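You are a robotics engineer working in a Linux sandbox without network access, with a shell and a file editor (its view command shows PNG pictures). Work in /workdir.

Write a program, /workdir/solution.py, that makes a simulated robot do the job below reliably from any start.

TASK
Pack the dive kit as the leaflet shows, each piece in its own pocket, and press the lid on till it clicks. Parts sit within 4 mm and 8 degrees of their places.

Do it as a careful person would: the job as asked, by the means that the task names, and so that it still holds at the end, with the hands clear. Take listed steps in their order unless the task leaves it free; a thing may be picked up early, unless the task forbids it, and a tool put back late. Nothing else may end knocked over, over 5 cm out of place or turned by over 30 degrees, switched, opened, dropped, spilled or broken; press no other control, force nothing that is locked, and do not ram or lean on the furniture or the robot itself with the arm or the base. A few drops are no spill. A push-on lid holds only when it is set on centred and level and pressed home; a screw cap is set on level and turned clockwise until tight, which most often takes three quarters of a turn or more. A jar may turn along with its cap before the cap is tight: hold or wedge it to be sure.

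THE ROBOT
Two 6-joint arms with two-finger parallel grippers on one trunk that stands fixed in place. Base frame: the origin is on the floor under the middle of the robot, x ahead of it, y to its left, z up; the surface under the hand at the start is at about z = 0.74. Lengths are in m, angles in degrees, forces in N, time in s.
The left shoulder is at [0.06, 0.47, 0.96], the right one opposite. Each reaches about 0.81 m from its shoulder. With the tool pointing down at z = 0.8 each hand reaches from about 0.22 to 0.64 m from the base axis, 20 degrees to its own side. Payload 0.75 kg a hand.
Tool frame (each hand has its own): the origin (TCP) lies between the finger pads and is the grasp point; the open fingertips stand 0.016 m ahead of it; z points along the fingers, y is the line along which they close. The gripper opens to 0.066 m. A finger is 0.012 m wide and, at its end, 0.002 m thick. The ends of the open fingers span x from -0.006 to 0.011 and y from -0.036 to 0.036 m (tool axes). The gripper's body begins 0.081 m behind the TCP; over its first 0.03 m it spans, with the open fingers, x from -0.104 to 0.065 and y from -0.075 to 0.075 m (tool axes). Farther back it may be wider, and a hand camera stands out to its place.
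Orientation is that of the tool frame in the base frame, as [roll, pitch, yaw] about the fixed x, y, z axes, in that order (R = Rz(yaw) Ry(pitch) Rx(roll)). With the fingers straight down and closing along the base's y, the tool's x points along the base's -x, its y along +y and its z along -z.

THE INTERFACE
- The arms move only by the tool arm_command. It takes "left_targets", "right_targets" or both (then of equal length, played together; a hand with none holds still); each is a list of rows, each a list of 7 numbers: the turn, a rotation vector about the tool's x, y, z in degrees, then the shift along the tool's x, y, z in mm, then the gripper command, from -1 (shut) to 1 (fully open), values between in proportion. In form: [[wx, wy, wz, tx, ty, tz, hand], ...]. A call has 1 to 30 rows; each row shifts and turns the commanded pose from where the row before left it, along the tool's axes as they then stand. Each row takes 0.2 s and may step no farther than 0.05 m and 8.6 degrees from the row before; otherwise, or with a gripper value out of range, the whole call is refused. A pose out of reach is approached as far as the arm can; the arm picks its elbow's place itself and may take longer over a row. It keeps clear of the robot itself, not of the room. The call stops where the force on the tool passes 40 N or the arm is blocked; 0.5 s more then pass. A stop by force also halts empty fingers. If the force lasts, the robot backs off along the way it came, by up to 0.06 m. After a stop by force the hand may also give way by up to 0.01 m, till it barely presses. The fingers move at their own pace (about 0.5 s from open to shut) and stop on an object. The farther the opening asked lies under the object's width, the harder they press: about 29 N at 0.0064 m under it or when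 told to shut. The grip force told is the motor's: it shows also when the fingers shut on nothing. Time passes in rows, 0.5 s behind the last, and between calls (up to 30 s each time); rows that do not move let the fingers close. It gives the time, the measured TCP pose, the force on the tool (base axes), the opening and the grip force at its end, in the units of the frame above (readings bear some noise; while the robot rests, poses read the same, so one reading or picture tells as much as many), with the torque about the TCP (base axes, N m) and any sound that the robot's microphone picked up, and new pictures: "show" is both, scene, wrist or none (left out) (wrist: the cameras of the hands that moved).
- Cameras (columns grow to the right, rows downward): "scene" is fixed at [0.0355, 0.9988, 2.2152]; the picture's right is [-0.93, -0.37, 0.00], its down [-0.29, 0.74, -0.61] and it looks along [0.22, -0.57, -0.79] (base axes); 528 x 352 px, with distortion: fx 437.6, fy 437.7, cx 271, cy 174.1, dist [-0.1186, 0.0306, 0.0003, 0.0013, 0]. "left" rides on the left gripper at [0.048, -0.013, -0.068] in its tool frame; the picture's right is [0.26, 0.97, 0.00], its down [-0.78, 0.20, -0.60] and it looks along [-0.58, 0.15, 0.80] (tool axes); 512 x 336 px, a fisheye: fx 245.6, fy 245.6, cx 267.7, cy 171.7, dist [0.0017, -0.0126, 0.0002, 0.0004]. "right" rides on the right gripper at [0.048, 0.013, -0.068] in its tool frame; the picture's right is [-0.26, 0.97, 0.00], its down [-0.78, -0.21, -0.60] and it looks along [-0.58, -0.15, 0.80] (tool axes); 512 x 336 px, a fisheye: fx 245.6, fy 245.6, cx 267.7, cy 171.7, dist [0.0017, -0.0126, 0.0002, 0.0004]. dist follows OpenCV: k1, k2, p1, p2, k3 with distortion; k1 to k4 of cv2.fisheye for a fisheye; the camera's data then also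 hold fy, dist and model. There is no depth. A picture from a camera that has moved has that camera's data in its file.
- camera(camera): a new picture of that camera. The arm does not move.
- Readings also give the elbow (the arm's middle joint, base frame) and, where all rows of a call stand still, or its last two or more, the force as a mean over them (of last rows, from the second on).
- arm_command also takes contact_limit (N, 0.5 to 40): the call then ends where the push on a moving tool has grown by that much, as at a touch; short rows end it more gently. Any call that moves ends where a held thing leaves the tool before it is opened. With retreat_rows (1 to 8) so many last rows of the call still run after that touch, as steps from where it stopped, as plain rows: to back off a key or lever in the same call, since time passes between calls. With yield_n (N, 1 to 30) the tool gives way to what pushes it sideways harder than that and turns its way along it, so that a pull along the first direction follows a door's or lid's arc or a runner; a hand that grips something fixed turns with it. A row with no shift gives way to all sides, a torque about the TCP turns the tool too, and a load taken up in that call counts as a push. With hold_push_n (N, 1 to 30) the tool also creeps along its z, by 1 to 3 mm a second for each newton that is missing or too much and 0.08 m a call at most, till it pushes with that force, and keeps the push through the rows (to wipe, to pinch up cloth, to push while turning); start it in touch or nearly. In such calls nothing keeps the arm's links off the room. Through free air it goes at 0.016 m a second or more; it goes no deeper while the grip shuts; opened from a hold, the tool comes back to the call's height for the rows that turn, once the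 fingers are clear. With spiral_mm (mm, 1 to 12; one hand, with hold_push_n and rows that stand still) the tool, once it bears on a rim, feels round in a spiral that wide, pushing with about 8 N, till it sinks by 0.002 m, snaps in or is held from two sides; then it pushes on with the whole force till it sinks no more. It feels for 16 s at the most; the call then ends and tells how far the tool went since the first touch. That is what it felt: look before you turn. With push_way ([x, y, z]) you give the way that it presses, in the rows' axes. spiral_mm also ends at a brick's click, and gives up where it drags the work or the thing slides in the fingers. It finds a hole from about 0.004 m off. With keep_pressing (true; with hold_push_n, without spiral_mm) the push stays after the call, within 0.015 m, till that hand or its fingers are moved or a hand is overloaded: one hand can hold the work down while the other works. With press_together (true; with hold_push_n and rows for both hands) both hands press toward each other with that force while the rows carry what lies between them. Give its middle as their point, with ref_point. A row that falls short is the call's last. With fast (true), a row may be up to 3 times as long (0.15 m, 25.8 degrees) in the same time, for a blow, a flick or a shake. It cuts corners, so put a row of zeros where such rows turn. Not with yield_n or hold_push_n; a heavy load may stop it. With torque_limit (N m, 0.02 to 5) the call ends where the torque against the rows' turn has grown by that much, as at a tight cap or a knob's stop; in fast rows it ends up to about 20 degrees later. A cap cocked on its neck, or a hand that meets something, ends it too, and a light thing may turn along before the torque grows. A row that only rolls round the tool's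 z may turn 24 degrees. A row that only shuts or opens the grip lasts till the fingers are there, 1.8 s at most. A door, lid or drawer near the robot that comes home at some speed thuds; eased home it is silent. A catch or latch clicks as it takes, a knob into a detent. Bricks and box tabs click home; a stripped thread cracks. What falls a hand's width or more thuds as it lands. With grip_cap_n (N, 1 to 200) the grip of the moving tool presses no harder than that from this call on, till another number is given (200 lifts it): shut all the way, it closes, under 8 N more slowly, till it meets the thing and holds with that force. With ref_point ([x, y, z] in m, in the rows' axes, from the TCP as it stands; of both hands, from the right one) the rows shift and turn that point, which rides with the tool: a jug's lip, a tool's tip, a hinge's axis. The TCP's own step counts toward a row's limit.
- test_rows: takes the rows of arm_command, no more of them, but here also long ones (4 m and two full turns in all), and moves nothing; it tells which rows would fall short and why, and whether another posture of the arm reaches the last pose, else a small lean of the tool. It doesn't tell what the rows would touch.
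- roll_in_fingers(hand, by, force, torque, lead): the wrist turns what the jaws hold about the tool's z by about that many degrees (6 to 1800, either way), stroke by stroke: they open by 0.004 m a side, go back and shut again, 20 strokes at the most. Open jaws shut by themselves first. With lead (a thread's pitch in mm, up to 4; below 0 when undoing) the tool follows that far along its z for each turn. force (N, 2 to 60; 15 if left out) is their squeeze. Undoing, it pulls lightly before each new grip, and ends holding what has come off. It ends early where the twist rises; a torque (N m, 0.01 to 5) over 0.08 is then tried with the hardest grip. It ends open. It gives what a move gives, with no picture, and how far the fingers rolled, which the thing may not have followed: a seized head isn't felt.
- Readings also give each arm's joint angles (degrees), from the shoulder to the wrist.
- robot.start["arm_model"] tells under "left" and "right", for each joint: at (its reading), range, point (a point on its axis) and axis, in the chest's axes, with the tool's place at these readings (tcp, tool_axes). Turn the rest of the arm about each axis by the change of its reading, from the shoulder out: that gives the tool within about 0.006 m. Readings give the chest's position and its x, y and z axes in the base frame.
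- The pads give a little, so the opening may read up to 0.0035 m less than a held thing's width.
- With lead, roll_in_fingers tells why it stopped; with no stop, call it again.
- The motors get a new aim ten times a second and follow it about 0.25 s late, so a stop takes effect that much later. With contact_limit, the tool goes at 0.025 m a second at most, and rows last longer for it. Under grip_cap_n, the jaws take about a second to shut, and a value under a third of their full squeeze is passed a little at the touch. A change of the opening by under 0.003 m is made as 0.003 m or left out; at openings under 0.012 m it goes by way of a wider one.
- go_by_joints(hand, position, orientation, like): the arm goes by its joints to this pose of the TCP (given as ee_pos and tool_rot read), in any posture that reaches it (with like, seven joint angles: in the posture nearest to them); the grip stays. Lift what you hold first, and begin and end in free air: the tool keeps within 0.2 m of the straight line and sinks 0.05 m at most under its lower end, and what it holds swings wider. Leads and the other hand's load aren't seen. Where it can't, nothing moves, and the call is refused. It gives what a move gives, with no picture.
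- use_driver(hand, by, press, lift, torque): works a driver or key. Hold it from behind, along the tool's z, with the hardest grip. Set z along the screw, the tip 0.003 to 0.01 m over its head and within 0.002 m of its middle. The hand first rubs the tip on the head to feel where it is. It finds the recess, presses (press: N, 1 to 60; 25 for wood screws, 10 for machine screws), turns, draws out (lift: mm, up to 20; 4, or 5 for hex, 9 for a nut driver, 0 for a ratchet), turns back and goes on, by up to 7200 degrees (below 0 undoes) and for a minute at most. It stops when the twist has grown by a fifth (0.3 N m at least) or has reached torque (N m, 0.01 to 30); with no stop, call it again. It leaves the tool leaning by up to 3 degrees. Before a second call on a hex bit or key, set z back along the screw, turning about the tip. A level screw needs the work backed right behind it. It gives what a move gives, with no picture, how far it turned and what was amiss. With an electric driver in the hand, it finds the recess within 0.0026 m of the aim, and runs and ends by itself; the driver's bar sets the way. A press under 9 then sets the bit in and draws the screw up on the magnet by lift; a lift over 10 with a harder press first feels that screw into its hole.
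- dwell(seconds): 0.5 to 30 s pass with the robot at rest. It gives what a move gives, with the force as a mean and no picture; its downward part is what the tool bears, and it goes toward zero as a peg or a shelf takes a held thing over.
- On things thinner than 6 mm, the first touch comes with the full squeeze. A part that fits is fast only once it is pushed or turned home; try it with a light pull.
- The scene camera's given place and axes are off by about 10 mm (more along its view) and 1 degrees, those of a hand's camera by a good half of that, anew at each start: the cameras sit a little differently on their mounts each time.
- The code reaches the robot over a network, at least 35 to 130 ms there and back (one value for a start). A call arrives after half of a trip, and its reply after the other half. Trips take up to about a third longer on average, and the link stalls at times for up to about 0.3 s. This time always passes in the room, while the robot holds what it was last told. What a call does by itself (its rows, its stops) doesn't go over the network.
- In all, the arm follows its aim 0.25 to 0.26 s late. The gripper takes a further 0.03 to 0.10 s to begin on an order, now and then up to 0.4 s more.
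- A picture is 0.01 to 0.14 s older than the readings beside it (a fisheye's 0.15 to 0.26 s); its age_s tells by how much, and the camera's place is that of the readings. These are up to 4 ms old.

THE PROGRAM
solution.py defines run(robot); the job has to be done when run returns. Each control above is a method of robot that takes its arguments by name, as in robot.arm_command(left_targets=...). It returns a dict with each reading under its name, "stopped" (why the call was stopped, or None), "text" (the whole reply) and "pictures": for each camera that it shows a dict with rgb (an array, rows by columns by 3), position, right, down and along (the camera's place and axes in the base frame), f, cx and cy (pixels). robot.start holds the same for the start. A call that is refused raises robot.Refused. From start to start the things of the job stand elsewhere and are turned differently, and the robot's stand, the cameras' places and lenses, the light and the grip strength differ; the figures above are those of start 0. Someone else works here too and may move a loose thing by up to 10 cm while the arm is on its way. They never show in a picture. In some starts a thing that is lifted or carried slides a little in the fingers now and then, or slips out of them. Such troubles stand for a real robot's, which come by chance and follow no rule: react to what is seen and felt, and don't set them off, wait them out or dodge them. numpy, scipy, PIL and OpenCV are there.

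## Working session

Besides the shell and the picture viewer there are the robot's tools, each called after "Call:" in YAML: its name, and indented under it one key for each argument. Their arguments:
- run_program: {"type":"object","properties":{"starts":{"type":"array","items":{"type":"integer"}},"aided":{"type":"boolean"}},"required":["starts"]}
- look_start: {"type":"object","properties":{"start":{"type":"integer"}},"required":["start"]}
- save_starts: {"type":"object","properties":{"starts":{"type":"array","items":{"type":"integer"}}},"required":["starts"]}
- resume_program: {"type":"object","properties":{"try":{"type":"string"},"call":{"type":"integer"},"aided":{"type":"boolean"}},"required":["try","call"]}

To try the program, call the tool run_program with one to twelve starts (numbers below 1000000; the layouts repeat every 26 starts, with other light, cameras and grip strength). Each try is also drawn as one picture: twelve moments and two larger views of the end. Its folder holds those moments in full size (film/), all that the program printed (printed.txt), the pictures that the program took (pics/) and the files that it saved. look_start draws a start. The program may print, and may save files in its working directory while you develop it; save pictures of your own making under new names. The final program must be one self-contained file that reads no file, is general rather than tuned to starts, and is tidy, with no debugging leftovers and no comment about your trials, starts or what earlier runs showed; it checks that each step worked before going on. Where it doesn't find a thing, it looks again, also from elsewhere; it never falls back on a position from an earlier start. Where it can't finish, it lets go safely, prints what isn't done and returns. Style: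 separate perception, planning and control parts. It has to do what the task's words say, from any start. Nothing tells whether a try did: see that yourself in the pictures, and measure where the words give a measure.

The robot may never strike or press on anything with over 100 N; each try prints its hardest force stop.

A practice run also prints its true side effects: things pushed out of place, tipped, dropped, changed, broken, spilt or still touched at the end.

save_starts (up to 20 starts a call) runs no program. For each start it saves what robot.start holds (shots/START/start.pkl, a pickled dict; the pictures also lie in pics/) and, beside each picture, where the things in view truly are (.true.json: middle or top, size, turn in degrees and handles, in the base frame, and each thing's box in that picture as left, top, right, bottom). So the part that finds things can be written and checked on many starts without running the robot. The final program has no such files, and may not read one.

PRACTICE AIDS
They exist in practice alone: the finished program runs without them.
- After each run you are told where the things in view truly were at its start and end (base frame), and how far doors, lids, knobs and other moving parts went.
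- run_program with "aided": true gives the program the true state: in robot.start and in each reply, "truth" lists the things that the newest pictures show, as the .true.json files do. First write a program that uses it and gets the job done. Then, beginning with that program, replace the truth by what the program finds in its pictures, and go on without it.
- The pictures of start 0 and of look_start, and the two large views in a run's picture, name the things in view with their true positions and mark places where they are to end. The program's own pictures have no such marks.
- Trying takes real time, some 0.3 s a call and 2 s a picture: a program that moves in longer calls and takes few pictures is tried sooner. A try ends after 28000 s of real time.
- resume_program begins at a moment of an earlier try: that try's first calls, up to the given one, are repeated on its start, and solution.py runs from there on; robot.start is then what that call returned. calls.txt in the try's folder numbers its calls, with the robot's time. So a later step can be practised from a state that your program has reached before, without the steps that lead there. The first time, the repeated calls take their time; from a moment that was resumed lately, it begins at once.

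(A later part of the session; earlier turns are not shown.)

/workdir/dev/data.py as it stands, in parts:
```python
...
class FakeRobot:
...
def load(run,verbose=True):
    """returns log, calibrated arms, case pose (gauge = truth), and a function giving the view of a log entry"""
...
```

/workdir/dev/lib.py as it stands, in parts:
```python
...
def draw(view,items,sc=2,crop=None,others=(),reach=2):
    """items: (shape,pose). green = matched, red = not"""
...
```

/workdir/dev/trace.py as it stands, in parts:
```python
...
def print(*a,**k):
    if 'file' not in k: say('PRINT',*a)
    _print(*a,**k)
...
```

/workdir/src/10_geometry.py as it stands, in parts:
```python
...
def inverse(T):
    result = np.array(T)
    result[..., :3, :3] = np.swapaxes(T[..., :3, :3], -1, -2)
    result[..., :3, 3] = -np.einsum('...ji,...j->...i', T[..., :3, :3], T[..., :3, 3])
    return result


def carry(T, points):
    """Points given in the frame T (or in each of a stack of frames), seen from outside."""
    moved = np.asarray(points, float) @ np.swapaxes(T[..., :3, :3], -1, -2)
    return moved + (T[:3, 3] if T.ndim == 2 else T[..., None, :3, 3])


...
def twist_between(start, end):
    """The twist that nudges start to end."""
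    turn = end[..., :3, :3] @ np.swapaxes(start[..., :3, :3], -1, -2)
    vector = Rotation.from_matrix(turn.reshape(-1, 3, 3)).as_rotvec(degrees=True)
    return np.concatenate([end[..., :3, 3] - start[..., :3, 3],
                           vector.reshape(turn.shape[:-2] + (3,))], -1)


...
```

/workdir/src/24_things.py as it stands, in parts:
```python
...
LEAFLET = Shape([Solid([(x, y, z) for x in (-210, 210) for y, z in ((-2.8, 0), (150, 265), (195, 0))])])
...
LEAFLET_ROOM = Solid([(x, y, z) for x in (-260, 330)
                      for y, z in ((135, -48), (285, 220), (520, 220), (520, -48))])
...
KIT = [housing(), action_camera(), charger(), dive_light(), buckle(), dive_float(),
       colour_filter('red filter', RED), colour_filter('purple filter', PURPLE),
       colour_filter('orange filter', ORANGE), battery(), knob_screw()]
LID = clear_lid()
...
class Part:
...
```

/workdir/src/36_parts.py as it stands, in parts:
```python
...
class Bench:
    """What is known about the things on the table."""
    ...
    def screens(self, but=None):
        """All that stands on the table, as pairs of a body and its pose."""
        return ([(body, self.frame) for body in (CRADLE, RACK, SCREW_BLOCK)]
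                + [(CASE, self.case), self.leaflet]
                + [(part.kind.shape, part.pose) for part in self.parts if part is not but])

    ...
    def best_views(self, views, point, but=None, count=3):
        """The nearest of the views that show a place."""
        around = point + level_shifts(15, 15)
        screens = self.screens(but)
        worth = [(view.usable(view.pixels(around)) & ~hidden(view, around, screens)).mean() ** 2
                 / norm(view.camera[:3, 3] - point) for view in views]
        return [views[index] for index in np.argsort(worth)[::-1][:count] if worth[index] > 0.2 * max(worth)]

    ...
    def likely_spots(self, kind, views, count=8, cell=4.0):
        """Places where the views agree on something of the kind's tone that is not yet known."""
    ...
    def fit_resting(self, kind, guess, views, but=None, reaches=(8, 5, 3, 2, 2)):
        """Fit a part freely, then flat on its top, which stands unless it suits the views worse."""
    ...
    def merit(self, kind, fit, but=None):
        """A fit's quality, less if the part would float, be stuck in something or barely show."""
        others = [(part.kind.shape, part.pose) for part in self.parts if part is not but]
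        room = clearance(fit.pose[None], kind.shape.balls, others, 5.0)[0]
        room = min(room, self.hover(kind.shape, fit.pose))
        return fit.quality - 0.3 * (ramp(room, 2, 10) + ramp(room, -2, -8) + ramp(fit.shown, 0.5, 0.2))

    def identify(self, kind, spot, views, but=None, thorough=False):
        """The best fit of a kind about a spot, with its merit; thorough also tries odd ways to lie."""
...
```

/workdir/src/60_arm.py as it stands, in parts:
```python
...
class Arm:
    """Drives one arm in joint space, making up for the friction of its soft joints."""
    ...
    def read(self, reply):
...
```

```bash
cd /workdir; cat src/60_arm.py src/64_worker.py
```

```text
# ======================================================================
# Control: one arm
# ======================================================================

class Setback(Exception):
    """A step did not work out, and has to be tried anew."""


class Arm:
    """Drives one arm in joint space, making up for the friction of its soft joints."""

    MOST_ROWS = 30
    FRICTION = np.array([0.15, 1.1, 0.35, 0.08, 0.15, 0.12])
    SAG = np.array([0.0, 0.0, 0.25, 0.0, 0.15, 0.0])
    SAG_BY_REACH = np.array([0.0, 0.0028, 0.0, 0.0, 0.0, 0.0])
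    COMPLIANCE = np.array([0.24, 0.17, 0.12, 0.4, 0.3, 0.4])      # degrees for each N m
    STICKS_WITHIN = np.array([0.15, 0.12, 0.3, 0.0, 0.0, 0.0])

    def __init__(self, robot, side):
        self.robot, self.side = robot, side
        self.kinematics = Kinematics(side)
        self.grip = FULL_OPENING
        self.clicks = 0
        self.read(robot.start)
        self.command = self.joints.copy()
        self.trim = np.zeros(6)
        self.load = 0.0     # N that pull the fingertips down; negative for a push against them
        picture = robot.start['pictures'][side]
        self.lens = Lens(picture)
        camera = frame(picture['right'], picture['down'], 1000 * np.array(picture['position']))
        camera[:3, :3] = Rotation.from_matrix(camera[:3, :3]).as_matrix()
        self.mount = inverse(self.reading) @ camera
        self.home = self.kinematics.ideal_joints(
            pose((360, -380 * self.kinematics.sign, 980), (0, -15, 0)) @ POINTING_DOWN)
        self.finger_masks = {}
        self.sightings = []

    def read(self, reply):
        self.reading = pose(1000 * np.array(reply[self.side + '_ee_pos']))
        self.reading[:3, :3] = Rotation.from_euler(
            'xyz', reply[self.side + '_tool_rot'], degrees=True).as_matrix()
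        self.joints = self.kinematics.ideal_joints(self.reading)
        if np.isnan(self.joints).any():
            self.joints = np.delete(reply[self.side + '_joint angles'], 2)
        self.opening = 1000 * reply[self.side + '_gripper_width']
        self.clicks += any(sound in line for line in reply['text'].splitlines() if line.startswith('heard')
                           for sound in ('snap', 'click'))
        self.reply = reply

    @property
    def tool(self):
        return self.kinematics.tool(self.joints)

    def rows(self, commands):
        """Rows for arm_command that lead through the joint commands, split where too long."""
        rows, last = [], self.command
        grip = float(np.clip(2 * self.grip / FULL_OPENING - 1, -1, 1))
        for command in commands:
            for count in itertools.count(1):
                tools = self.kinematics.ideal_tool(np.linspace(last, command, count + 1))
                steps = twist_between(np.eye(4), inverse(tools[:-1]) @ tools[1:])
                if norm(steps[:, :3]).max() < 45 and norm(steps[:, 3:]).max() < 8:
                    break
            rows += [[*step[3:].tolist(), *step[:3].tolist(), grip] for step in steps]
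            last = command
        return rows

    def send(self, commands, show=False, **options):
        rows = self.rows(commands)
        self.command = np.array(commands[-1])
        for first in range(0, len(rows), self.MOST_ROWS):
            if show and first + self.MOST_ROWS >= len(rows):
                options['show'] = 'wrist'
            targets = {self.side + '_targets': rows[first:first + self.MOST_ROWS]}
            self.read(self.robot.arm_command(**targets, **options))
            if self.reply['stopped']:
                self.command = self.joints.copy()
                raise Setback(self.reply['stopped'])

    def go_by_joints(self, joints):
        """An absolute move, after which the commanded pose is known exactly."""
        tool = self.kinematics.ideal_tool(joints)
        try:
            self.read(self.robot.go_by_joints(
                hand=self.side, position=(tool[:3, 3] / 1000).tolist(),
                orientation=Rotation.from_matrix(tool[:3, :3]).as_euler('xyz', degrees=True).tolist(),
                like=np.insert(joints, 2, 0.0).tolist()))
        except self.robot.Refused:
            return
        self.command = np.array(joints)

    def slack(self, joints, direction):
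        """How far the joints stay from their command when they last moved in these directions."""
        frames = np.stack(self.kinematics.chain(joints), -3)
        places = frames[..., :3, 3]
        reach = norm((places[..., 4, :] - self.kinematics.shoulder)[..., :2])[..., None]
        axes = np.einsum('...jab,jb->...ja', frames[..., :6, :3, :3], self.kinematics.axes)
        torques = -self.load * np.cross(axes, places[..., 6:, :] - places[..., :6, :])[..., 2] / 1000
        return (self.SAG + self.SAG_BY_REACH * reach + self.COMPLIANCE * torques + self.trim
                - self.FRICTION * direction)

    def follow(self, path, rest=0, show=False, **options):
        """Lead the joints themselves, not just their commands, along a path."""
        path = np.array(path)
        direction = np.tanh(np.diff(path, axis=0, prepend=[self.joints]) / 0.03)
        commands = list(path - self.slack(path, direction))
        self.send(commands + commands[-1:] * rest, show, **options)

    def step_to(self, target, focus, learning=0.4):
        """One short move towards a tool pose, leaving small errors to the wrist's finer joints.

        The focus is the point of the tool's frame whose place counts most.
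        """
        change = self.kinematics.joints(target) - self.joints
        if np.isnan(change).any():
            raise Setback('out of reach')
        free = np.abs(change) >= self.STICKS_WITHIN
        free[1] &= not -0.6 < change[1] < 0
        if not free.all():
            slopes = self.kinematics.jacobian(self.joints)
            slopes[:3] += np.radians(np.cross(slopes[3:].T, self.tool[:3, :3] @ focus)).T
            weights = np.array([1.0, 1.0, 0.3, 0.5, 0.5, 0.8])
            slopes *= weights[:, None]
            damped = np.vstack([slopes[:, free], 0.1 * np.eye(free.sum())])
            wanted = np.append(weights * self.error(target, focus), np.zeros(free.sum()))
            change = np.zeros(6)
            change[free] = np.linalg.lstsq(damped, wanted, rcond=None)[0]
        goal = self.joints + change
        count = int(np.abs(change).max() / 2.5) + 1
        self.follow(np.linspace(self.joints, goal, count + 1)[1:], rest=1)
        self.trim = np.clip(self.trim + learning * free * np.clip(self.joints - goal, -0.5, 0.5), -1, 1)

    def error(self, target, focus):
        """The twist about the focus that would bring the tool to the target."""
        return twist_between(self.tool @ pose(focus), target @ pose(focus))

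    def settle(self, target, focus, sideways, upright, tries=8):
        """Step until the focus is within tolerances of its target; tells whether it got there."""
        for attempt in range(tries + 1):
            error = self.error(target, focus)
            if norm(error[:2]) < sideways and abs(error[2]) < upright and norm(error[3:]) < 1.2:
                return True
            if attempt < tries:
                self.step_to(target, focus)
        return False

    def lower(self, target, focus, step, beyond, learning):
        """Step down to a tool pose, aiming up to beyond below it; the height left if something stops it."""
        aim = height = -self.error(target, focus)[2]
        while height > 1.0 and aim > -beyond:
            aim = max(min(aim, height) - step, -beyond if aim < 1.0 else 0.0)
            self.step_to(raised(target, aim), focus, learning)
            before, height = height, -self.error(target, focus)[2]
            if height - aim > 5.5 and before - height < 1.2:
                break
        return height

    def rise(self, height, show=False):
        """Go straight up, as far as the arm reaches."""
        path = tool_line(self.kinematics, self.tool, raised(self.tool, height))
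        path = path[np.cumprod(self.kinematics.margin(path) > -1) > 0]
        self.follow(path if len(path) else [self.joints], rest=2, show=show)

    def set_grip(self, opening, show=False):
        self.grip = opening
        self.send([self.command] * 4, show)

    def clear_pixels(self, opening):
        """The part of the picture that the fingers leave free."""
        opening = round(opening)
        if opening not in self.finger_masks:
            self.finger_masks[opening] = self.lens.cover(whole_fingers(opening), inverse(self.mount), 3)
        return self.lens.field & ~self.finger_masks[opening]

    def view(self):
        """The picture that came with the last reply."""
        return View(self.reply['pictures'][self.side]['rgb'], self.lens, self.tool @ self.mount,
                    self.clear_pixels(self.opening), self.joints)

    def look(self):
        self.send([self.command] * 2, show=True)
        return self.view()


# ======================================================================
# Control: looking, picking and placing
# ======================================================================

@dataclass
class Hold:
    """A part in a hand."""
    part: Part
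    arm: Arm
    grasp: np.ndarray       # the tool's pose in the part's frame, as taken or as last slid to
    width: float
    origin: np.ndarray      # the tool's pose when it took the part


class Worker:
    """Moves one arm at a time among the things on the table."""

    LOOK_OUTS = [(500, 0), (500, 160), (500, -160), (380, 0)]

    def __init__(self, robot):
        self.arms = [Arm(robot, side) for side in ('left', 'right')]
        self.bench = Bench(pose((*self.LOOK_OUTS[0], FOAM_TOP), (0, 0, -90)))
        self.active, self.hold = None, None
        self.surveyed_from = []

    def travel(self, arm, joints, opening=None, show=False):
        """Go round all known things to some joint values, with the other arm parked."""
        if self.active not in (None, arm):
            self.park()
        self.active = arm
        obstacles = self.bench.obstacles(self.hold and self.hold.part)
        centres, radii = gripper_balls(opening or arm.opening)
        if opening:
            if clearance(arm.tool[None], (centres, radii), obstacles)[0] < 8:
                arm.rise(30)
            arm.grip = opening
        if self.hold:
            held, sizes = self.hold.part.kind.shape.balls
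            centres, radii = np.vstack([centres, carry(inverse(self.hold.grasp), held)]), np.append(radii, sizes)
        route = plan_route(arm.kinematics, arm.joints, joints, (centres, radii), obstacles)
        arm.follow(route, rest=3 if show else 0, show=show)
        return arm.view() if show else None

    def hover(self, arm, tool, opening=None):
        """Go to just above a tool pose and look."""
        joints = arm.kinematics.joints(tool)
        if np.isnan(joints).any():
            raise Setback('the place is out of reach')
        view = self.travel(arm, joints, opening, show=True)
        arm.go_by_joints(arm.command)
        return view

    def park(self):
        if self.active:
            self.travel(self.active, self.active.home, FULL_OPENING)
            self.active = None

    def tour(self, arm, stops):
        stops = list(stops)
        while stops:
            nearest = np.abs(np.array(stops) - arm.joints).max(1).argmin()
            yield self.travel(arm, stops.pop(nearest), FULL_OPENING, show=True)

    def get_ready(self):
        """Calibrate the cameras and the arms, and find the case; returns the views of it."""
        for arm in self.arms:
            arm.go_by_joints(arm.home)
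            pictures = []
            for opening in (16.0, 40.0, FULL_OPENING):
                arm.set_grip(opening, show=True)
                pictures.append((arm.reply['pictures'][arm.side]['rgb'], arm.opening))
            arm.mount, arm.finger_masks = find_mount(arm.lens, arm.mount, pictures), {}
        taken = [(arm, view) for arm in self.arms for view in self.sight_case(arm)]
        case, misfits = calibrate(self.arms, self.bench.case)
        for arm, some in zip(self.arms, np.split(misfits, [len(self.arms[0].sightings)])):
            arm.sightings = [sighting for sighting, misfit in zip(arm.sightings, some)
                             if misfit < max(3.0, 2.5 * np.median(some))]
        self.bench = Bench(calibrate(self.arms, case)[0])
        for arm, view in taken:
            view.camera = arm.kinematics.tool(view.joints) @ arm.mount
        return [view for _, view in taken]

    def sight_case(self, arm):
        """Look out for the case, then see it from many postures of one arm."""
        def note(view, fit):
            if fit.quality > 0.6:
                arm.sightings.append(Sighting(view, fit))
                level = pose((*fit.pose[:2, 3], FOAM_TOP), (0, 0, heading(fit.pose[:3, 0])))
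                self.bench = Bench(calibrate([arm], level)[0])

        for x, y in self.LOOK_OUTS:
            stops = viewpoints(arm, np.array([x, y, FOAM_TOP]), 300, self.bench.obstacles(), 59.0)
            if len(stops) and not arm.sightings:
                upright = arm.kinematics.tool(stops)[:, 2, 2]
                view, = self.tour(arm, [stops[(np.abs(stops[:, 5]) / 90 + 3 * upright).argmin()]])
                note(view, find_case(view))
        if not arm.sightings:
            raise Setback('the case is nowhere to be seen')
        target = self.bench.case[:3, 3] - 25 * arm.kinematics.sign * Y_AXIS
        stops = np.vstack([viewpoints(arm, target, distance, self.bench.obstacles(), 59.0, 24.0)
                           for distance in (170, 230)])
        views = []
        for view in self.tour(arm, stops[most_varied(stops * (3, 3, 2, 1, 1, 0.5), 9)]):
            note(view, acquire_case(view, self.bench.case))
            views.append(view)
        return views

    def survey(self, distance):
        """Views of the whole table, from other places than last time."""
        points = self.bench.open_ground(25.0, 12.0)
        across = carry(inverse(self.bench.frame), points)[:, 0]
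        views = []
        for arm, side, count in zip(self.arms, (across < 60, across > -60), (4, 8)):
            targets = points[side][most_varied(points[side], 3 * count)]
            stops = covering_views(arm, points[side], targets, distance, self.bench.obstacles() + [self.ceiling()],
                                   count, self.surveyed_from)
            views += self.tour(arm, stops)
        self.surveyed_from = [view.camera[:3, 3] for view in views]
        return views

    def ceiling(self):
        """A body that stands for whatever may be on the table unseen."""
        return TABLE, raised(self.bench.frame, 60.0)

    def inspect(self, place, radius=20.0, distance=150.0, count=2):
        """Views of the surroundings of a place, by the arm that is best placed for them."""
        obstacles = self.bench.obstacles() + [self.ceiling()] * bool(self.bench.missing())
        arm = max(self.arms, key=lambda arm: 25 * (arm is self.active) + min(
            60, len(viewpoints(arm, place, 1.25 * distance, obstacles, 33.0))))
        points = place + level_shifts(radius, radius / 3)
        targets = [place] if radius < 50 else place + level_shifts(radius / 2, radius / 2)
        return list(self.tour(arm, covering_views(arm, points, targets, distance, obstacles, count)))

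    def pick(self, part, pickup):
        """Take a part and lift it."""
        arm, bench, width = pickup.arm, self.bench, pickup.width
        tool = part.pose @ pickup.tool
        way_up = unit(Z_AXIS - tool[2, 1] * tool[:3, 1])
        view = self.hover(arm, pose(LIFT * way_up) @ tool, opening_for(width))
        if not bench.confirm(part, view):
            raise Setback(f'the {part.kind.name} is not where it was')
        tool = part.pose @ pickup.tool
        for height in (22, 13, 6, 2, 0):
            arm.step_to(pose(height * way_up) @ tool, TIP)
            if arm.error(pose(height * way_up) @ tool, TIP)[2] < -9:
                raise Setback(f'the fingers met something on their way to the {part.kind.name}')
        arm.settle(tool, TIP, 1.0, 1.5, tries=4)
        arm.set_grip(max(width - 10, 0))
        if not -3.0 < arm.opening - width < 1.5:
            raise Setback(f'the fingers did not get hold of the {part.kind.name}')
        self.hold = Hold(part, arm, squared_up(inverse(part.pose) @ arm.tool, pickup.grasp), width, arm.tool)
        arm.load = part.kind.weight
        arm.rise(LIFT, show=True)
        self.check_hold(arm.view())

    def check_hold(self, view):
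        """Update the held part's pose from a view; tells whether it has slid in the fingers."""
        hold = self.hold
        if hold.arm.opening < hold.width - 5:
            raise Setback(f'the {hold.part.kind.name} slipped out of the fingers')
        fit, slid = fit_in_hand(hold.part.kind.shape, view, hold.arm.tool, hold.grasp)
        hold.part.pose = fit.pose
        if slid:
            hold.grasp = inverse(fit.pose) @ hold.arm.tool
        return slid

    def bring_over(self, target):
        """Carry the held part to just above a pose; the view from there, unless the part slid."""
        view = self.hover(self.hold.arm, raised(target @ self.hold.grasp, LIFT))
        return None if self.check_hold(view) else view

    def aim(self, target):
        """The tool pose that puts the held part at a pose, and its snug end in the tool's frame."""
        part, arm = self.hold.part, self.hold.arm
        tool = target @ inverse(part.pose) @ arm.tool
        end = np.append(target[:2, 3], part.kind.shape.bottom(target) + part.kind.lead)
        return tool, carry(inverse(tool), end)

    def put_down(self, site):
        tool, focus = self.aim(site)
        self.hold.arm.lower(raised(tool, 3.0), focus, 9, 0, 0.4)
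        if self.hold.arm.lower(tool, focus, 3, 3, 0.0) > 6:
            raise Setback(f'the {self.hold.part.kind.name} met something on its way down')
        self.hold.part.pose = site
        self.let_go()

    def insert(self, goal, view, offset):
        """One try to get the held part down to a pose in the case; tells whether it went in."""
        arm, kind = self.hold.arm, self.hold.part.kind
        goal = self.bench.refit_case([view]) @ pose(offset) @ inverse(self.bench.case) @ goal
        tool, focus = self.aim(goal)
        rim = FOAM_TOP - kind.shape.bottom(goal) - kind.lead
        arm.lower(raised(tool, rim + 4), focus, 6, 0, 0.4)
        arm.settle(raised(tool, rim + 2.5), focus, 0.4, 1.3)
        left = arm.lower(tool, focus, 4, 6, 0.0)
        if kind.lead and left < 3:
            arm.settle(raised(tool, left), TIP, 0.5, 3.0, tries=4)
        if left > (3 if kind.lead else max(rim - 6, 2)):
            return False
        self.hold.part.pose = goal
        return True

    def let_go(self, rise=True):
        arm = self.hold.arm
        arm.load = 0.0
        arm.follow([arm.joints])
        opening, self.hold = opening_for(self.hold.width), None
        arm.set_grip(opening)
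        if rise:
            arm.rise(LIFT, show=True)

    def put_back(self):
        """Set the held part down where it was taken from."""
        arm, part, origin = self.hold.arm, self.hold.part, self.hold.origin
        self.hover(arm, raised(origin, LIFT))
        arm.lower(origin, TIP, 5, 3, 0.0)
        part.pose = arm.tool @ inverse(self.hold.grasp)
        self.let_go()

    def press_lid(self, arm, lid):
        """With a finger on either side of the handle, press ever harder; tells whether it clicked."""
        clicks = arm.clicks
        arm.set_grip(30.0)
        tool = raised(arm.tool, lid.pose[2, 3] + LID_PLATE - carry(arm.tool, TIP)[2])
        arm.lower(tool, TIP, 5, 3, 0.0)
        touch = arm.joints
        for push in range(8, 39, 5):
            if arm.clicks == clicks:
                arm.load = -push
                arm.send([touch - arm.slack(touch, np.eye(6)[1])] * 4)
        arm.load = 0.0
        arm.rise(LIFT + 15)
        return arm.clicks > clicks

    def recover(self):
        """After a setback, get the hand clear of the work and find out what it holds."""
        arm, hold = self.active, self.hold
        if arm is None:
            return
        arm.load = max(arm.load, 0.0)
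        arm.go_by_joints(arm.joints - arm.slack(arm.joints, 0))
        if hold:
            arm.set_grip(arm.grip)
            hold.part.pose = arm.tool @ inverse(hold.grasp)
            if arm.opening < hold.width - 5:
                hold.part.pose[2, 3] = self.bench.level(hold.part.pose[None, :3, 3])[0] + 10
                self.bench.forget(hold.part)
                self.hold, arm.load = None, 0.0
        elif arm.grip < arm.opening - 2:
            arm.set_grip(opening_for(arm.opening))
        if carry(arm.tool, TIP)[2] < FOAM_TOP + 50:
            arm.rise(LIFT)
```

```bash
cd /workdir; cat src/70_job.py; cat dev/trace.py dev/build.sh dev/lib.py dev/data.py dev/surveyonly.py
```

```text
# ======================================================================
# The job
# ======================================================================

class Job:
    """Packs the parts in the leaflet's order, checks them all, and closes the case."""

    ATTEMPTS = 10
    OFFSETS = [(0, 0, 0), (0, 0, 0), (1.5, 0, 0), (-1.5, 0, 0), (0, 1.5, 0), (0, -1.5, 0)]

    def __init__(self, robot):
        self.worker = Worker(robot)
        self.seats = [(kind, seat_in(pocket, kind)) for kind in KIT for pocket in POCKETS[kind.name]]
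        self.packed = [None] * len(self.seats)
        self.closed = False

    @property
    def bench(self):
        return self.worker.bench

    def undone(self):
        return [index for index, part in enumerate(self.packed) if not (part and part.packed)]

    def run(self):
        views = self.worker.get_ready()
        self.bench.find_leaflet(views)
        self.survey(280.0, views)
        for _ in range(3):
            for index in self.undone():
                self.packed[index] = self.fit(*self.seats[index])
            self.check_kit()
            if not self.undone():
                self.closed = self.fit(LID, LID_SEAT) is not None
                return

    def survey(self, distance, views=()):
        views = self.worker.survey(distance) + list(views)
        if self.bench.leaflet[0] is not LEAFLET:
            self.bench.find_leaflet(views)
        self.bench.review(views, self.bench.case[:3, 3], radius=np.inf)
        for thorough in (False, True):
            self.bench.search(views, thorough=thorough)
        self.bench.lost = []

    def account(self, views):
        """Find what has gone missing: in the views at hand, about its last place, or anywhere."""
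        bench = self.bench
        bench.search(views)
        for place in list(bench.lost):
            if bench.missing():
                views = self.worker.inspect(place, radius=110.0, distance=230.0, count=3)
                bench.review(views, place)
                bench.search(views)
                bench.search(views, [place], thorough=True)
        if bench.missing():
            self.survey(230.0)
        bench.lost = []

    def locate(self, kind, seat, skips):
        """A loose part of a kind, freshly measured: the nearest to a seat, but for some skips."""
        bench = self.bench
        for _ in range(4):
            if bench.lost or all(part.packed for part in bench.of_kind(kind)):
                self.account([])
            loose = sorted((part for part in bench.of_kind(kind) if not part.packed),
                           key=lambda part: gap(part.pose, bench.case @ seat)[0])
            if not loose:
                break
            part = loose[skips % len(loose)]
            views = self.worker.inspect(carry(part.pose, kind.grips[0].middle))
            if not bench.remeasure(part, views):
                bench.forget(part)
            bench.review(views, part.pose[:3, 3], part)
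            if bench.lost:
                self.account(views)
            if part in bench.parts:
                return part
        raise Setback(f'the {kind.name} cannot be found')

    def fit(self, kind, seat):
        """Get a part of a kind into a seat in the case; the part, if that worked."""
        worker, bench = self.worker, self.bench
        shunned, skips = [], 0
        for _ in range(self.ATTEMPTS):
            try:
                part = worker.hold.part if worker.hold else self.locate(kind, seat, skips)
                if kind is not LID and not worker.hold and bench.at_seat(part, seat):
                    part.packed = True
                    return part
                transfer = Transfer(kind, *release_poses(kind, bench.case @ seat), worker.arms,
                                    bench.frame, bench.obstacles(part))
                if not worker.hold:
                    pickup = transfer.first_grasp(part.pose, shunned)
                    if pickup is None:
                        skips += 1
                        raise Setback(f'no hand can take the {kind.name}')
                    shunned.append(part.pose @ pickup.tool)
                    worker.pick(part, pickup)
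                    shunned.pop()
                if self.deliver(transfer) and self.finish(part, seat):
                    return part
            except Setback as setback:
                print(f'Setback: {setback}')
                self.recover()
        self.empty_hands()
        return None

    def deliver(self, transfer):
        """Bring the held part to its goal or to a place for a new grasp; tells if it is at the goal."""
        worker, offsets = self.worker, list(self.OFFSETS)
        for _ in range(len(offsets) + 4):
            hold = worker.hold
            target, is_goal = transfer.next_place(hold.arm, hold.grasp, hold.width, bool(offsets))
            if target is None:
                break
            view = worker.bring_over(target)
            if view and not is_goal:
                worker.put_down(target)
                return False
            if view and worker.insert(target, view, offsets.pop(0)):
                return True
        worker.put_back()
        return False

    def finish(self, part, seat):
        """Let go of a part that is in its place; tells whether it then sits as it should."""
        worker, arm = self.worker, self.worker.hold.arm
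        worker.let_go(rise=part.kind is not LID)
        if part.kind is LID:
            return worker.press_lid(arm, part)
        self.bench.check_seat(part, seat, [arm.view()])
        return part.packed

    def check_kit(self):
        """Look over the case again, and mark what no longer sits right as loose."""
        views = self.worker.inspect(self.bench.case[:3, 3], radius=120.0, distance=190.0, count=4)
        self.bench.case = self.bench.refit_case(views)
        for part, (_, seat) in zip(self.packed, self.seats):
            if part in self.bench.parts and part.packed:
                self.bench.check_seat(part, seat, self.bench.best_views(views, part.pose[:3, 3], part) or views)

    def recover(self):
        for _ in range(3):
            try:
                return self.worker.recover()
            except Setback as setback:
                print(f'Setback: {setback}')

    def empty_hands(self):
        for _ in range(2):
            try:
                if self.worker.hold:
                    self.worker.put_back()
            except Setback:
                self.recover()

    def report(self):
        names = [self.seats[index][0].name for index in self.undone()]
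        if names:
            print('Not packed:', ', '.join(names))
        print('The kit is packed and the lid has clicked home.' if self.closed else 'The lid is not on.')


def run(robot):
    job = Job(robot)
    try:
        job.run()
        job.worker.park()
    except Setback as setback:
        print(f'Stopped: {setback}')
        job.recover()
        job.empty_hands()
    job.report()


import pickle, time, traceback, functools, sys
np.set_printoptions(suppress=True, precision=1, linewidth=200)
KN={k.name:k for k in KIT+[LID]}
def kind_of(name): return ([k for n,k in KN.items() if n in name]+[None])[0]
class Recorder:
    def __init__(s, robot):
        s.robot=robot; s.start=robot.start; s.Refused=robot.Refused; s.log=[dict(name='start',kw={},reply=robot.start,tag='start')]; s.tag=[]; s.truth=robot.start.get('truth',[]); s.marks=[]; s.t0=time.time(); s.wait=0
    def __getattr__(s, name):
        if name.startswith('__'): raise AttributeError(name)
        def call(**kw):
            t=time.time()
            try: r=getattr(s.robot,name)(**kw)
            except s.Refused as e: say('REFUSED',name,e); s.log.append(dict(name=name,kw=kw,reply=None,tag='refused')); raise
            s.wait+=time.time()-t
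            s.log.append(dict(name=name,kw=kw,reply=dict(r),tag='/'.join(s.tag)))
            if r.get('pictures') and 'truth' in r: s.truth=r['truth']
            if r['stopped']: say('STOPPED',r['stopped'])
            for l in r['text'].split('\n'):
                if l.startswith('heard'): say('HEARD',l)
            return r
        return call
REC=None; JOB=None; GAUGE=np.eye(4); OUT=open('trace.txt','w')
def say(*a):
    print('%4d'%(len(REC.log)-1),*a,file=OUT,flush=True)
def vs(kind,P):
    T=[t for t in REC.truth if kind_of(t['name']) is kind]
    if not T or P is None: return '-'
    P=GAUGE@P; t=min(T,key=lambda t:norm(np.array(t['centre'])*1000-P[:3,3])); e=P[:3,3]-np.array(t['centre'])*1000; tl=angle_between(P[:3,2],Z_AXIS)
    dy=wrap(kind.folds*(heading(P[:3,0])-t['yaw']))/kind.folds if kind.folds<ROUND and t['tilt']<45 else 0
    return 'err%s yaw%.1f tilt%.0f/%d%s'%(e,dy,tl,t['tilt'],' <<<' if norm(e)>3 or abs(dy)>4 or abs(tl-t['tilt'])>5 else '')
def loc(P): return carry(inverse(JOB.bench.frame),P[:3,3]).round(0).astype(int)
def hook(owner,name,after=None,before=None):
    f=owner[name] if isinstance(owner,dict) else getattr(owner,name)
    def g(*a,**k):
        REC.tag.append(name); t=time.time(); w=REC.wait
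        try:
            if before: before(*a,**k)
            r=f(*a,**k)
        finally: REC.tag.pop()
        if after: after(r,time.time()-t-(REC.wait-w),*a,**k)
        return r
    if isinstance(owner,dict): owner[name]=g
    else: setattr(owner,name,g)
def snapshot(label):
    w=JOB.worker; b=w.bench
    REC.marks.append(dict(call=len(REC.log)-1,label=label,frame=b.frame,case=b.case,leaflet=(b.leaflet[0] is LEAFLET,b.leaflet[1]),parts=[(p.kind.name,p.pose.copy(),p.packed,p.quality) for p in b.parts],
        packed=[b.parts.index(p) if p in b.parts else None for p in JOB.packed],active=w.active and w.active.side,gauge=GAUGE,hold=w.hold and (b.parts.index(w.hold.part),w.hold.grasp,w.hold.width,w.hold.origin),
        arms={a.side:dict(mount=a.mount,offsets=a.kinematics.offsets,stand=a.kinematics.stand,flange=a.kinematics.flange,command=a.command.copy(),trim=a.trim.copy(),grip=a.grip) for a in w.arms}))
def ready(r,dt,w):
    global GAUGE
    red=[t for t in REC.start.get('truth',[]) if t['name']=='red filter']
    if red: GAUGE=pose(np.array(red[0]['centre'])*1000+[10,240,14],(0,0,-90))@inverse(w.bench.case)
    say('ready %.0fs'%dt,[len(a.sightings) for a in w.arms],'case',w.bench.case[:3,3],'gauge',twist_between(w.bench.case,GAUGE@w.bench.case),[a.kinematics.offsets for a in w.arms]); snapshot('ready')
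def searched(r,dt,b,views,*a,**k):
    new=[p for p in b.parts if not hasattr(p,'told')]
    if new or dt>1: say('search %.0fs'%dt,len(views),'views',k,'missing',[k.name for k in b.missing()])
    for p in new:
        p.told=True; REC_truth=REC.truth
        if len(views)>8: REC.truth=list({(t['name'],tuple(t['centre'])):t for l in REC.log for t in (l['reply'] or {}).get('truth',[])}.values())
        say('   found',p.kind.name,'%.2f'%p.quality,loc(p.pose),vs(p.kind,p.pose)); REC.truth=REC_truth
    snapshot('search')
def install():
    hook(Worker,'get_ready',ready); hook(Worker,'survey'); hook(Worker,'inspect'); hook(Worker,'sight_case'); hook(Worker,'put_down'); hook(Worker,'let_go'); hook(Worker,'recover',lambda r,dt,w:say('recovered; holding',bool(w.hold)))
    hook(Worker,'put_back',before=lambda w:say('PUT BACK'))
    hook(globals(),'find_case',lambda r,dt,v:say('find_case q%.2f %.1fs'%(r.quality,dt),r.pose[:3,3]))
    hook(Bench,'find_leaflet',lambda r,dt,b,v:say('leaflet',r,loc(b.leaflet[1]),'%.0f'%heading((inverse(b.frame)@b.leaflet[1])[:3,0])))
    hook(Bench,'search',searched); hook(Bench,'forget',lambda r,dt,b,p:say('FORGET',p.kind.name,loc(p.pose),vs(p.kind,p.pose)))
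    hook(Bench,'remeasure',lambda r,dt,b,p,v:(say('  seen',r,'%.2f %.0fs'%(p.quality,dt),loc(p.pose),vs(p.kind,p.pose)),snapshot('seen')))
    hook(Bench,'confirm',lambda r,dt,b,p,v:say('  confirm',r,vs(p.kind,p.pose)))
    hook(Bench,'check_seat',lambda r,dt,b,p,seat,v:say('  seat',p.kind.name,p.packed,'q%.2f'%r.quality,'off',(p.pose-b.case@seat)[:3,3],vs(p.kind,p.pose)))
    hook(Job,'fit',lambda r,dt,j,k,s:say('  done' if r else '  FAILED','cpu %.0fs clock %.0f real %.0f'%(dt,[l for l in REC.log if l['reply']][-1]['reply']['clock'],time.time()-REC.t0)),lambda j,k,s:(say('==',k.name),snapshot('fit '+k.name)))
    hook(Job,'check_kit',before=lambda j:(say('== check'),snapshot('check')))
    hook(Worker,'pick',before=lambda w,p,k:say('  pick',k.arm.side,'w%.0f tilt%.0f margin%.0f'%(k.width,angle_between((p.pose@k.tool)[:3,2],-Z_AXIS),k.arm.kinematics.margin(k.arm.kinematics.joints(p.pose@k.tool))),'tip',carry(k.tool,TIP),'LEAN' if gap(k.tool,k.grasp)[1]>1 else ''))
    def inhand(r,dt,shape,view,tool,grasp):
        h=JOB.worker.hold; say('    hand q%.2f shown%.2f'%(r[0].quality,r[0].shown),'SLID' if r[1] else '','w%.1f'%(h.arm.opening-h.width),twist_between(inverse(grasp),inverse(tool)@r[0].pose),vs(h.part.kind,r[0].pose)); snapshot('hand')
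    hook(globals(),'fit_in_hand',inhand)
    hook(Worker,'bring_over',before=lambda w,t:say('  to',loc(t),'tilt%.0f/%.0f'%(angle_between(t[:3,2],Z_AXIS),angle_between((t@w.hold.grasp)[:3,2],-Z_AXIS))))
    hook(Worker,'insert',lambda r,dt,w,g,v,o:say('    insert',r,o))
    hook(Worker,'press_lid',lambda r,dt,w,a,l:say('    press',r))
    hook(Arm,'lower',lambda r,dt,a,t,f,step,beyond,l:beyond and say('    lower left %.1f'%r,a.error(t,f)))
    hook(Arm,'settle',lambda r,dt,a,t,f,s,u,**k:r or say('    unsettled',a.error(t,f)))
_run=run; _Job=Job; _print=print
def print(*a,**k):
    if 'file' not in k: say('PRINT',*a)
    _print(*a,**k)
def run(robot):
    global REC
    REC=Recorder(robot); init=Job.__init__
    def newinit(s,r):
        global JOB
        init(s,r); JOB=s
        if 'RESUME' in globals(): RESUME(s)
    Job.__init__=newinit; install()
    try: _run(REC)
    except Exception: say(traceback.format_exc()); _print('CRASH',traceback.format_exc()[-300:])
    finally: pickle.dump((REC.log,REC.marks),open('log.pkl','wb'))
#!/bin/bash
# build.sh [extra files]: src + extras -> solution.py
cd /workdir; cat src/*.py "$@" > solution.py; python -m py_compile solution.py
"""dev helper: exec all src modules into this namespace"""
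import glob, pickle, sys, os, time
for _f in sorted(glob.glob('/workdir/src/*.py')):
    exec(compile(open(_f).read(), _f, 'exec'), globals())
np.set_printoptions(suppress=True, precision=2, linewidth=170)
sys.path.insert(0,'/workdir/dev')
from mont import mont
def read_pose(r,h):
    T=pose(np.array(r[h+'_ee_pos'])*1000); T[:3,:3]=Rotation.from_euler('xyz',r[h+'_tool_rot'],degrees=True).as_matrix(); return T
def pic_pose(p):
    T=pose(np.array(p['position'])*1000); T[:3,:3]=Rotation.from_matrix(np.array([p['right'],p['down'],p['along']]).T).as_matrix(); return T
NOM={'right':pose((47.8,12.7,-68.3)),'left':pose((47.8,-12.7,-68.3))}
NOM['right'][:3,:3]=Rotation.from_matrix([[-.2563,-.7758,-.5766],[.9666,-.2057,-.1528],[0,-.5965,.8026]]).as_matrix()
NOM['left'][:3,:3]=Rotation.from_matrix([[.2559,-.7757,-.5769],[.9667,.2055,.1525],[0,-.5967,.8024]]).as_matrix()
def bgr(view): return np.clip(view.colour[...,::-1]*165,0,255).astype(np.uint8).copy()
def visible_contour(view, shape, placed, others=()):
    contour = shape.contour(carry(inverse(placed), view.camera[:3, 3])); points = carry(placed, contour.point)
    return contour[view.usable(view.pixels(points)) & ~hidden(view, points, others)]
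def draw(view,items,sc=2,crop=None,others=(),reach=2):
    """items: (shape,pose). green = matched, red = not"""
    im=bgr(view); im[~view.clear]=im[~view.clear]*0.7+[30,0,30]
    im=cv2.resize(im,None,fx=sc,fy=sc,interpolation=cv2.INTER_CUBIC); U=[]
    for sh,P in items:
        c=visible_contour(view,sh,P,others); m=match_edges(view,sh,P,reach,others); r=m.residuals(view,P)[0]
        good={tuple(p.round(3)) for p,e,w in zip(m.point,r,m.weight) if abs(e)<1 and w>0.15}
        for p,u,ce in zip(c.point,view.pixels(carry(P,c.point)),c.certain):
            U.append(u); cv2.circle(im,tuple((((u+0.5)*sc-0.5)*8).round().astype(int)),6,((0,255,0) if ce else (255,255,0)) if tuple(p.round(3)) in good else ((0,0,255) if ce else (255,0,255)),-1,cv2.LINE_AA,3)
    if crop:
        cc=(np.min(U,0)+np.max(U,0))/2 if U else np.array([256,168]); im=cv2.getRectSubPix(im,(int(crop*sc),int(crop*sc)),tuple((cc*sc).round().astype(float)))
    return im
def shape_residual(view,shape,P,rays,others=()):
    """signed px distance of measured rays (camera frame; with tangent sign) from the nearest model contour"""
    c=shape.contour(carry(inverse(P),view.camera[:3,3])); S=inverse(view.camera)@P
    d=unit(carry(S,c.point)); o=c.outward@S[:3,:3].T
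    k=(rays[0]@d.T-2e-4*(1-np.abs(rays[1]@o.T))).argmax(1)
    return dot(rays[0]-d[k],o[k])*view.lens.focal[0]
def measured_rays(view,shape,P,reach,others=(),minw=0.15):
    m=match_edges(view,shape,P,reach,others); d=unit(carry(inverse(view.camera)@P,m.point)); k=m.weight>minw
    return (unit(d-m.plane*dot(d,m.plane)[:,None])[k],m.plane[k],m.weight[k])
import sys; sys.path.insert(0,'/workdir/dev')
from lib import *
class FakeRobot:
    def __init__(s,start): s.start=start
def load(run,verbose=True):
    """returns log, calibrated arms, case pose (gauge = truth), and a function giving the view of a log entry"""
    log=pickle.load(open(f'/workdir/runs/{run}/log.pkl','rb')); st=log[0]['reply']; arms={h:Arm(FakeRobot(st),h) for h in ('left','right')}
    red=np.array([t for t in st['truth'] if t['name']=='red filter'][0]['centre'])*1000; case=pose((red[0]+10,red[1]+240,FOAM_TOP),(0,0,-90))
    def pics(tag,h): return [l for l in log[1:] if l['tag'].startswith(tag) and h in l['reply'].get('pictures',{})]
    def view(l,h): arms[h].read(l['reply']); return arms[h].view()
    for h,a in arms.items():
        nom=a.mount; q=0; a.mount=find_mount(a.lens,a.mount,[(l['reply']['pictures'][h]['rgb'],l['reply'][h+'_gripper_width']*1000) for l in pics('finger',h)])
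        Q=[]
        for l in pics('case',h):
            v=view(l,h); f=acquire_case(v,case); Q.append(f.quality)
            if f.quality>0.6: a.sightings.append(Sighting(v,f))
        if verbose: print(h,'mount',twist_between(nom,a.mount),round(q,2),'case',np.array(Q))
    _,m=calibrate(list(arms.values()),case,False)
    if verbose: print('misfit',m); [print(h,a.kinematics.offsets,twist_between(pose(a.kinematics.shoulder),a.kinematics.stand@pose(a.kinematics.shoulder)),twist_between(np.eye(4),a.kinematics.flange)) for h,a in arms.items()]
    return log,arms,case,pics,view
def topview(v,z,x0=250,x1=850,y0=-750,y1=100,cell=1.0):
    X,Y=np.meshgrid(np.arange(x1,x0,-cell),np.arange(y1,y0,-cell),indexing='ij'); px=v.pixels(np.dstack([X,Y,0*X+z]).reshape(-1,3)).reshape(X.shape+(2,))
    im=cv2.remap(bgr(v),px.astype(np.float32),None,cv2.INTER_CUBIC); im[~v.usable(px)]=0
    for x in range(-1000,1000,50):
        r=int((x1-x)/cell); c=int((y1-x)/cell); cv2.line(im,(0,r),(12,r),(0,255,255)); cv2.line(im,(c,0),(c,12),(0,255,255))
        cv2.putText(im,str(x),(14,r+4),0,0.35,(0,0,255)); cv2.putText(im,str(x),(c-14,24),0,0.35,(0,0,255))
    return im
def views():
    D=pickle.load(open('/workdir/dev/views.pkl','rb'))
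    for d in D.values():
        for v in d['survey']+d['lid']+d['case']+[v for t,V in d['parts'] for v in V]: v.colour=v.colour.astype(np.float32)
    return D
def crop(v,p,size,px=300):
    """pinhole re-rendering looking at p, z up"""
    e=v.camera[:3,3]; z=unit(p-e); x=unit(np.cross(z,Z_AXIS)); y=np.cross(z,x); g=np.linspace(-size/2,size/2,px)
    P=p+g[None,:,None]*x+g[:,None,None]*y; u=v.pixels(P.reshape(-1,3)).reshape(px,px,2).astype(np.float32)
    return cv2.remap((np.clip(v.colour[...,::-1]/1.55,0,1)**0.7*255).astype(np.uint8),u,None,cv2.INTER_CUBIC)
def face(v,P,origin,ex,ey,w,h,sc=5):
    g=np.arange(-w/2,w/2,1/sc); k=np.arange(h/2,-h/2,-1/sc); X=np.array(origin)+g[None,:,None]*np.array(ex)+k[:,None,None]*np.array(ey)
    u=v.pixels(carry(P,X.reshape(-1,3))).reshape(X.shape[:2]+(2,)).astype(np.float32)
    im=cv2.remap((np.clip(v.colour[...,::-1]/1.55,0,1)**0.7*255).astype(np.uint8),u,None,cv2.INTER_CUBIC)
    for a in range(-200,201,10):
        c=int((a+w/2)*sc); r=int((h/2-a)*sc); col=(0,0,255) if a==0 else (0,255,255)
        cv2.line(im,(c,0),(c,7),col); cv2.line(im,(0,r),(7,r),col)
        for b in range(-200,201,10): cv2.circle(im,(c,int((h/2-b)*sc)),1,col if b==0 else (0,255,255),-1)
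    return im
def tpose(t): return pose(np.array(t['centre'])*1000,(0,0,t['yaw']))
def _only(self):
    views = self.worker.get_ready()
    self.bench.find_leaflet(views)
    self.survey(280.0, views)
Job.run=_only
```

```bash
cd /workdir; cat > dev/replay.py <<'EOF'
"""offline access to a traced run"""
from data import *
KN={k.name:k for k in KIT+[LID]}
def kind_of(name): return ([k for n,k in KN.items() if n in name]+[None])[0]
class Run:
    def __init__(s,run):
        s.log,s.marks=pickle.load(open(glob.glob(f'/workdir/runs/{run}*/log.pkl')[0],'rb')); st=s.log[0]['reply']
        s.arms={h:Arm(FakeRobot(st),h) for h in ('left','right')}; m=s.marks[0]; s.gauge=m['gauge']; s.frame=m['frame']
        for h,a in s.arms.items():
            d=m['arms'][h]; a.mount=d['mount']; a.kinematics.offsets,a.kinematics.stand,a.kinematics.flange=d['offsets'],d['stand'],d['flange']
    def mark(s,call): return [m for m in s.marks if m['call']<=call][-1]
    def bench(s,call=None,m=None):
        m=m or s.mark(call); b=Bench(m['frame']); b.case=m['case']; b.leaflet=(LEAFLET if m['leaflet'][0] else LEAFLET_ROOM,m['leaflet'][1])
        b.parts=[Part(KN[n],P.copy(),pk,q) for n,P,pk,q in m['parts']]; return b
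    def view(s,i):
        r=s.log[i]['reply']; h=[h for h in r['pictures'] if h!='scene'][0]; a=s.arms[h]; a.read(r); v=a.view(); v.call=i; v.arm=a; v.tool=a.tool; return v
    def pics(s,tag='',lo=1,hi=10**9): return [i for i,l in enumerate(s.log) if lo<=i<=hi and l['reply'] and l['reply'].get('pictures') and tag in l['tag']]
    def views(s,tag='',lo=1,hi=10**9): return [s.view(i) for i in s.pics(tag,lo,hi)]
    def truth(s,call=10**9):
        T={}
        for l in s.log[:call+1]:
            for t in (l['reply'] or {}).get('truth',[]): T[t['name']]=t
        return T
    def place(s,t): return carry(inverse(s.gauge),np.array(t['centre'])*1000)
    def tpose(s,t): return inverse(s.gauge)@tpose(t)
    def loc(s,p): return carry(inverse(s.frame),p).round(0).astype(int)
def save(name,ims,cols=4):
    h=max(i.shape[0] for i in ims); w=max(i.shape[1] for i in ims); rows=(len(ims)+cols-1)//cols; out=np.zeros((rows*h,min(cols,len(ims))*w,3),np.uint8)
    for k,i in enumerate(ims): out[k//cols*h:k//cols*h+i.shape[0],k%cols*w:k%cols*w+i.shape[1]]=i
    cv2.imwrite(f'/workdir/view/{name}.png',out)
EOF
cd dev; cat > u1.py <<'EOF'
from replay import *
ims=[]
for run in ('016_start6','016_start17'):
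    R=Run(run); V=R.views('survey')+R.views('sight_case'); b=R.bench(99); b.parts=[p for p in b.parts if p.kind.name!='housing']
    T=R.truth()
    for n,t in T.items():
        if 'housing' in n or 'batt' in n: print(n,R.loc(R.place(t)),t['yaw'],t['tilt'])
    t=[t for n,t in T.items() if 'housing' in n][0]; p=R.place(t); k=KN['housing']
    print([ (R.loc(s)) for s in b.likely_spots(k,V)])
    bv=b.best_views(V,p); print([v.call for v in bv])
    f=b.fit_resting(k,R.tpose(t),bv); print(f.quality,f.shown,b.merit(k,f),twist_between(R.tpose(t),f.pose))
    ims+=[draw(v,[(k.shape,f.pose)],3,130,b.screens()) for v in bv]
    print(b.identify(k,p,V)[0])
save('a',ims,3)
EOF
python u1.py
```

```text
silver housing [214 159 -22] -93.0 12
white battery [375 -10 -19] 0.0 0
[array([418, -79,  -6]), array([486, -75, -28]), array([494,  93, -36]), array([182,  73, -28]), array([ 422, -215,  -36]), array([354,  37, -28]), array([334, -35, -12]), array([378, -63, -28])]
[41, 22, 40]
0.7501030863821981 0.8506800463731818 0.7501030863821981 [ 0.63 -0.33  0.19 -1.8   9.78 -0.35]
0.7530430717246155
silver housing [204 120 -20] -166.0 0
white battery [430  21 -35] 1.0 90
[array([430, -75,  -6]), array([486, 101, -28]), array([398,   1, -12]), array([-170,  117,  -28]), array([334, 297, -36]), array([326, 261, -36]), array([214, 129, -28]), array([326, -35, -12])]
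[23, 41, 43]
0.7483420033813731 0.9999999999976462 0.7483420033813731 [ 0.54 -0.36 -0.21 -0.25  0.16  0.04]
0.7643421294505489
```

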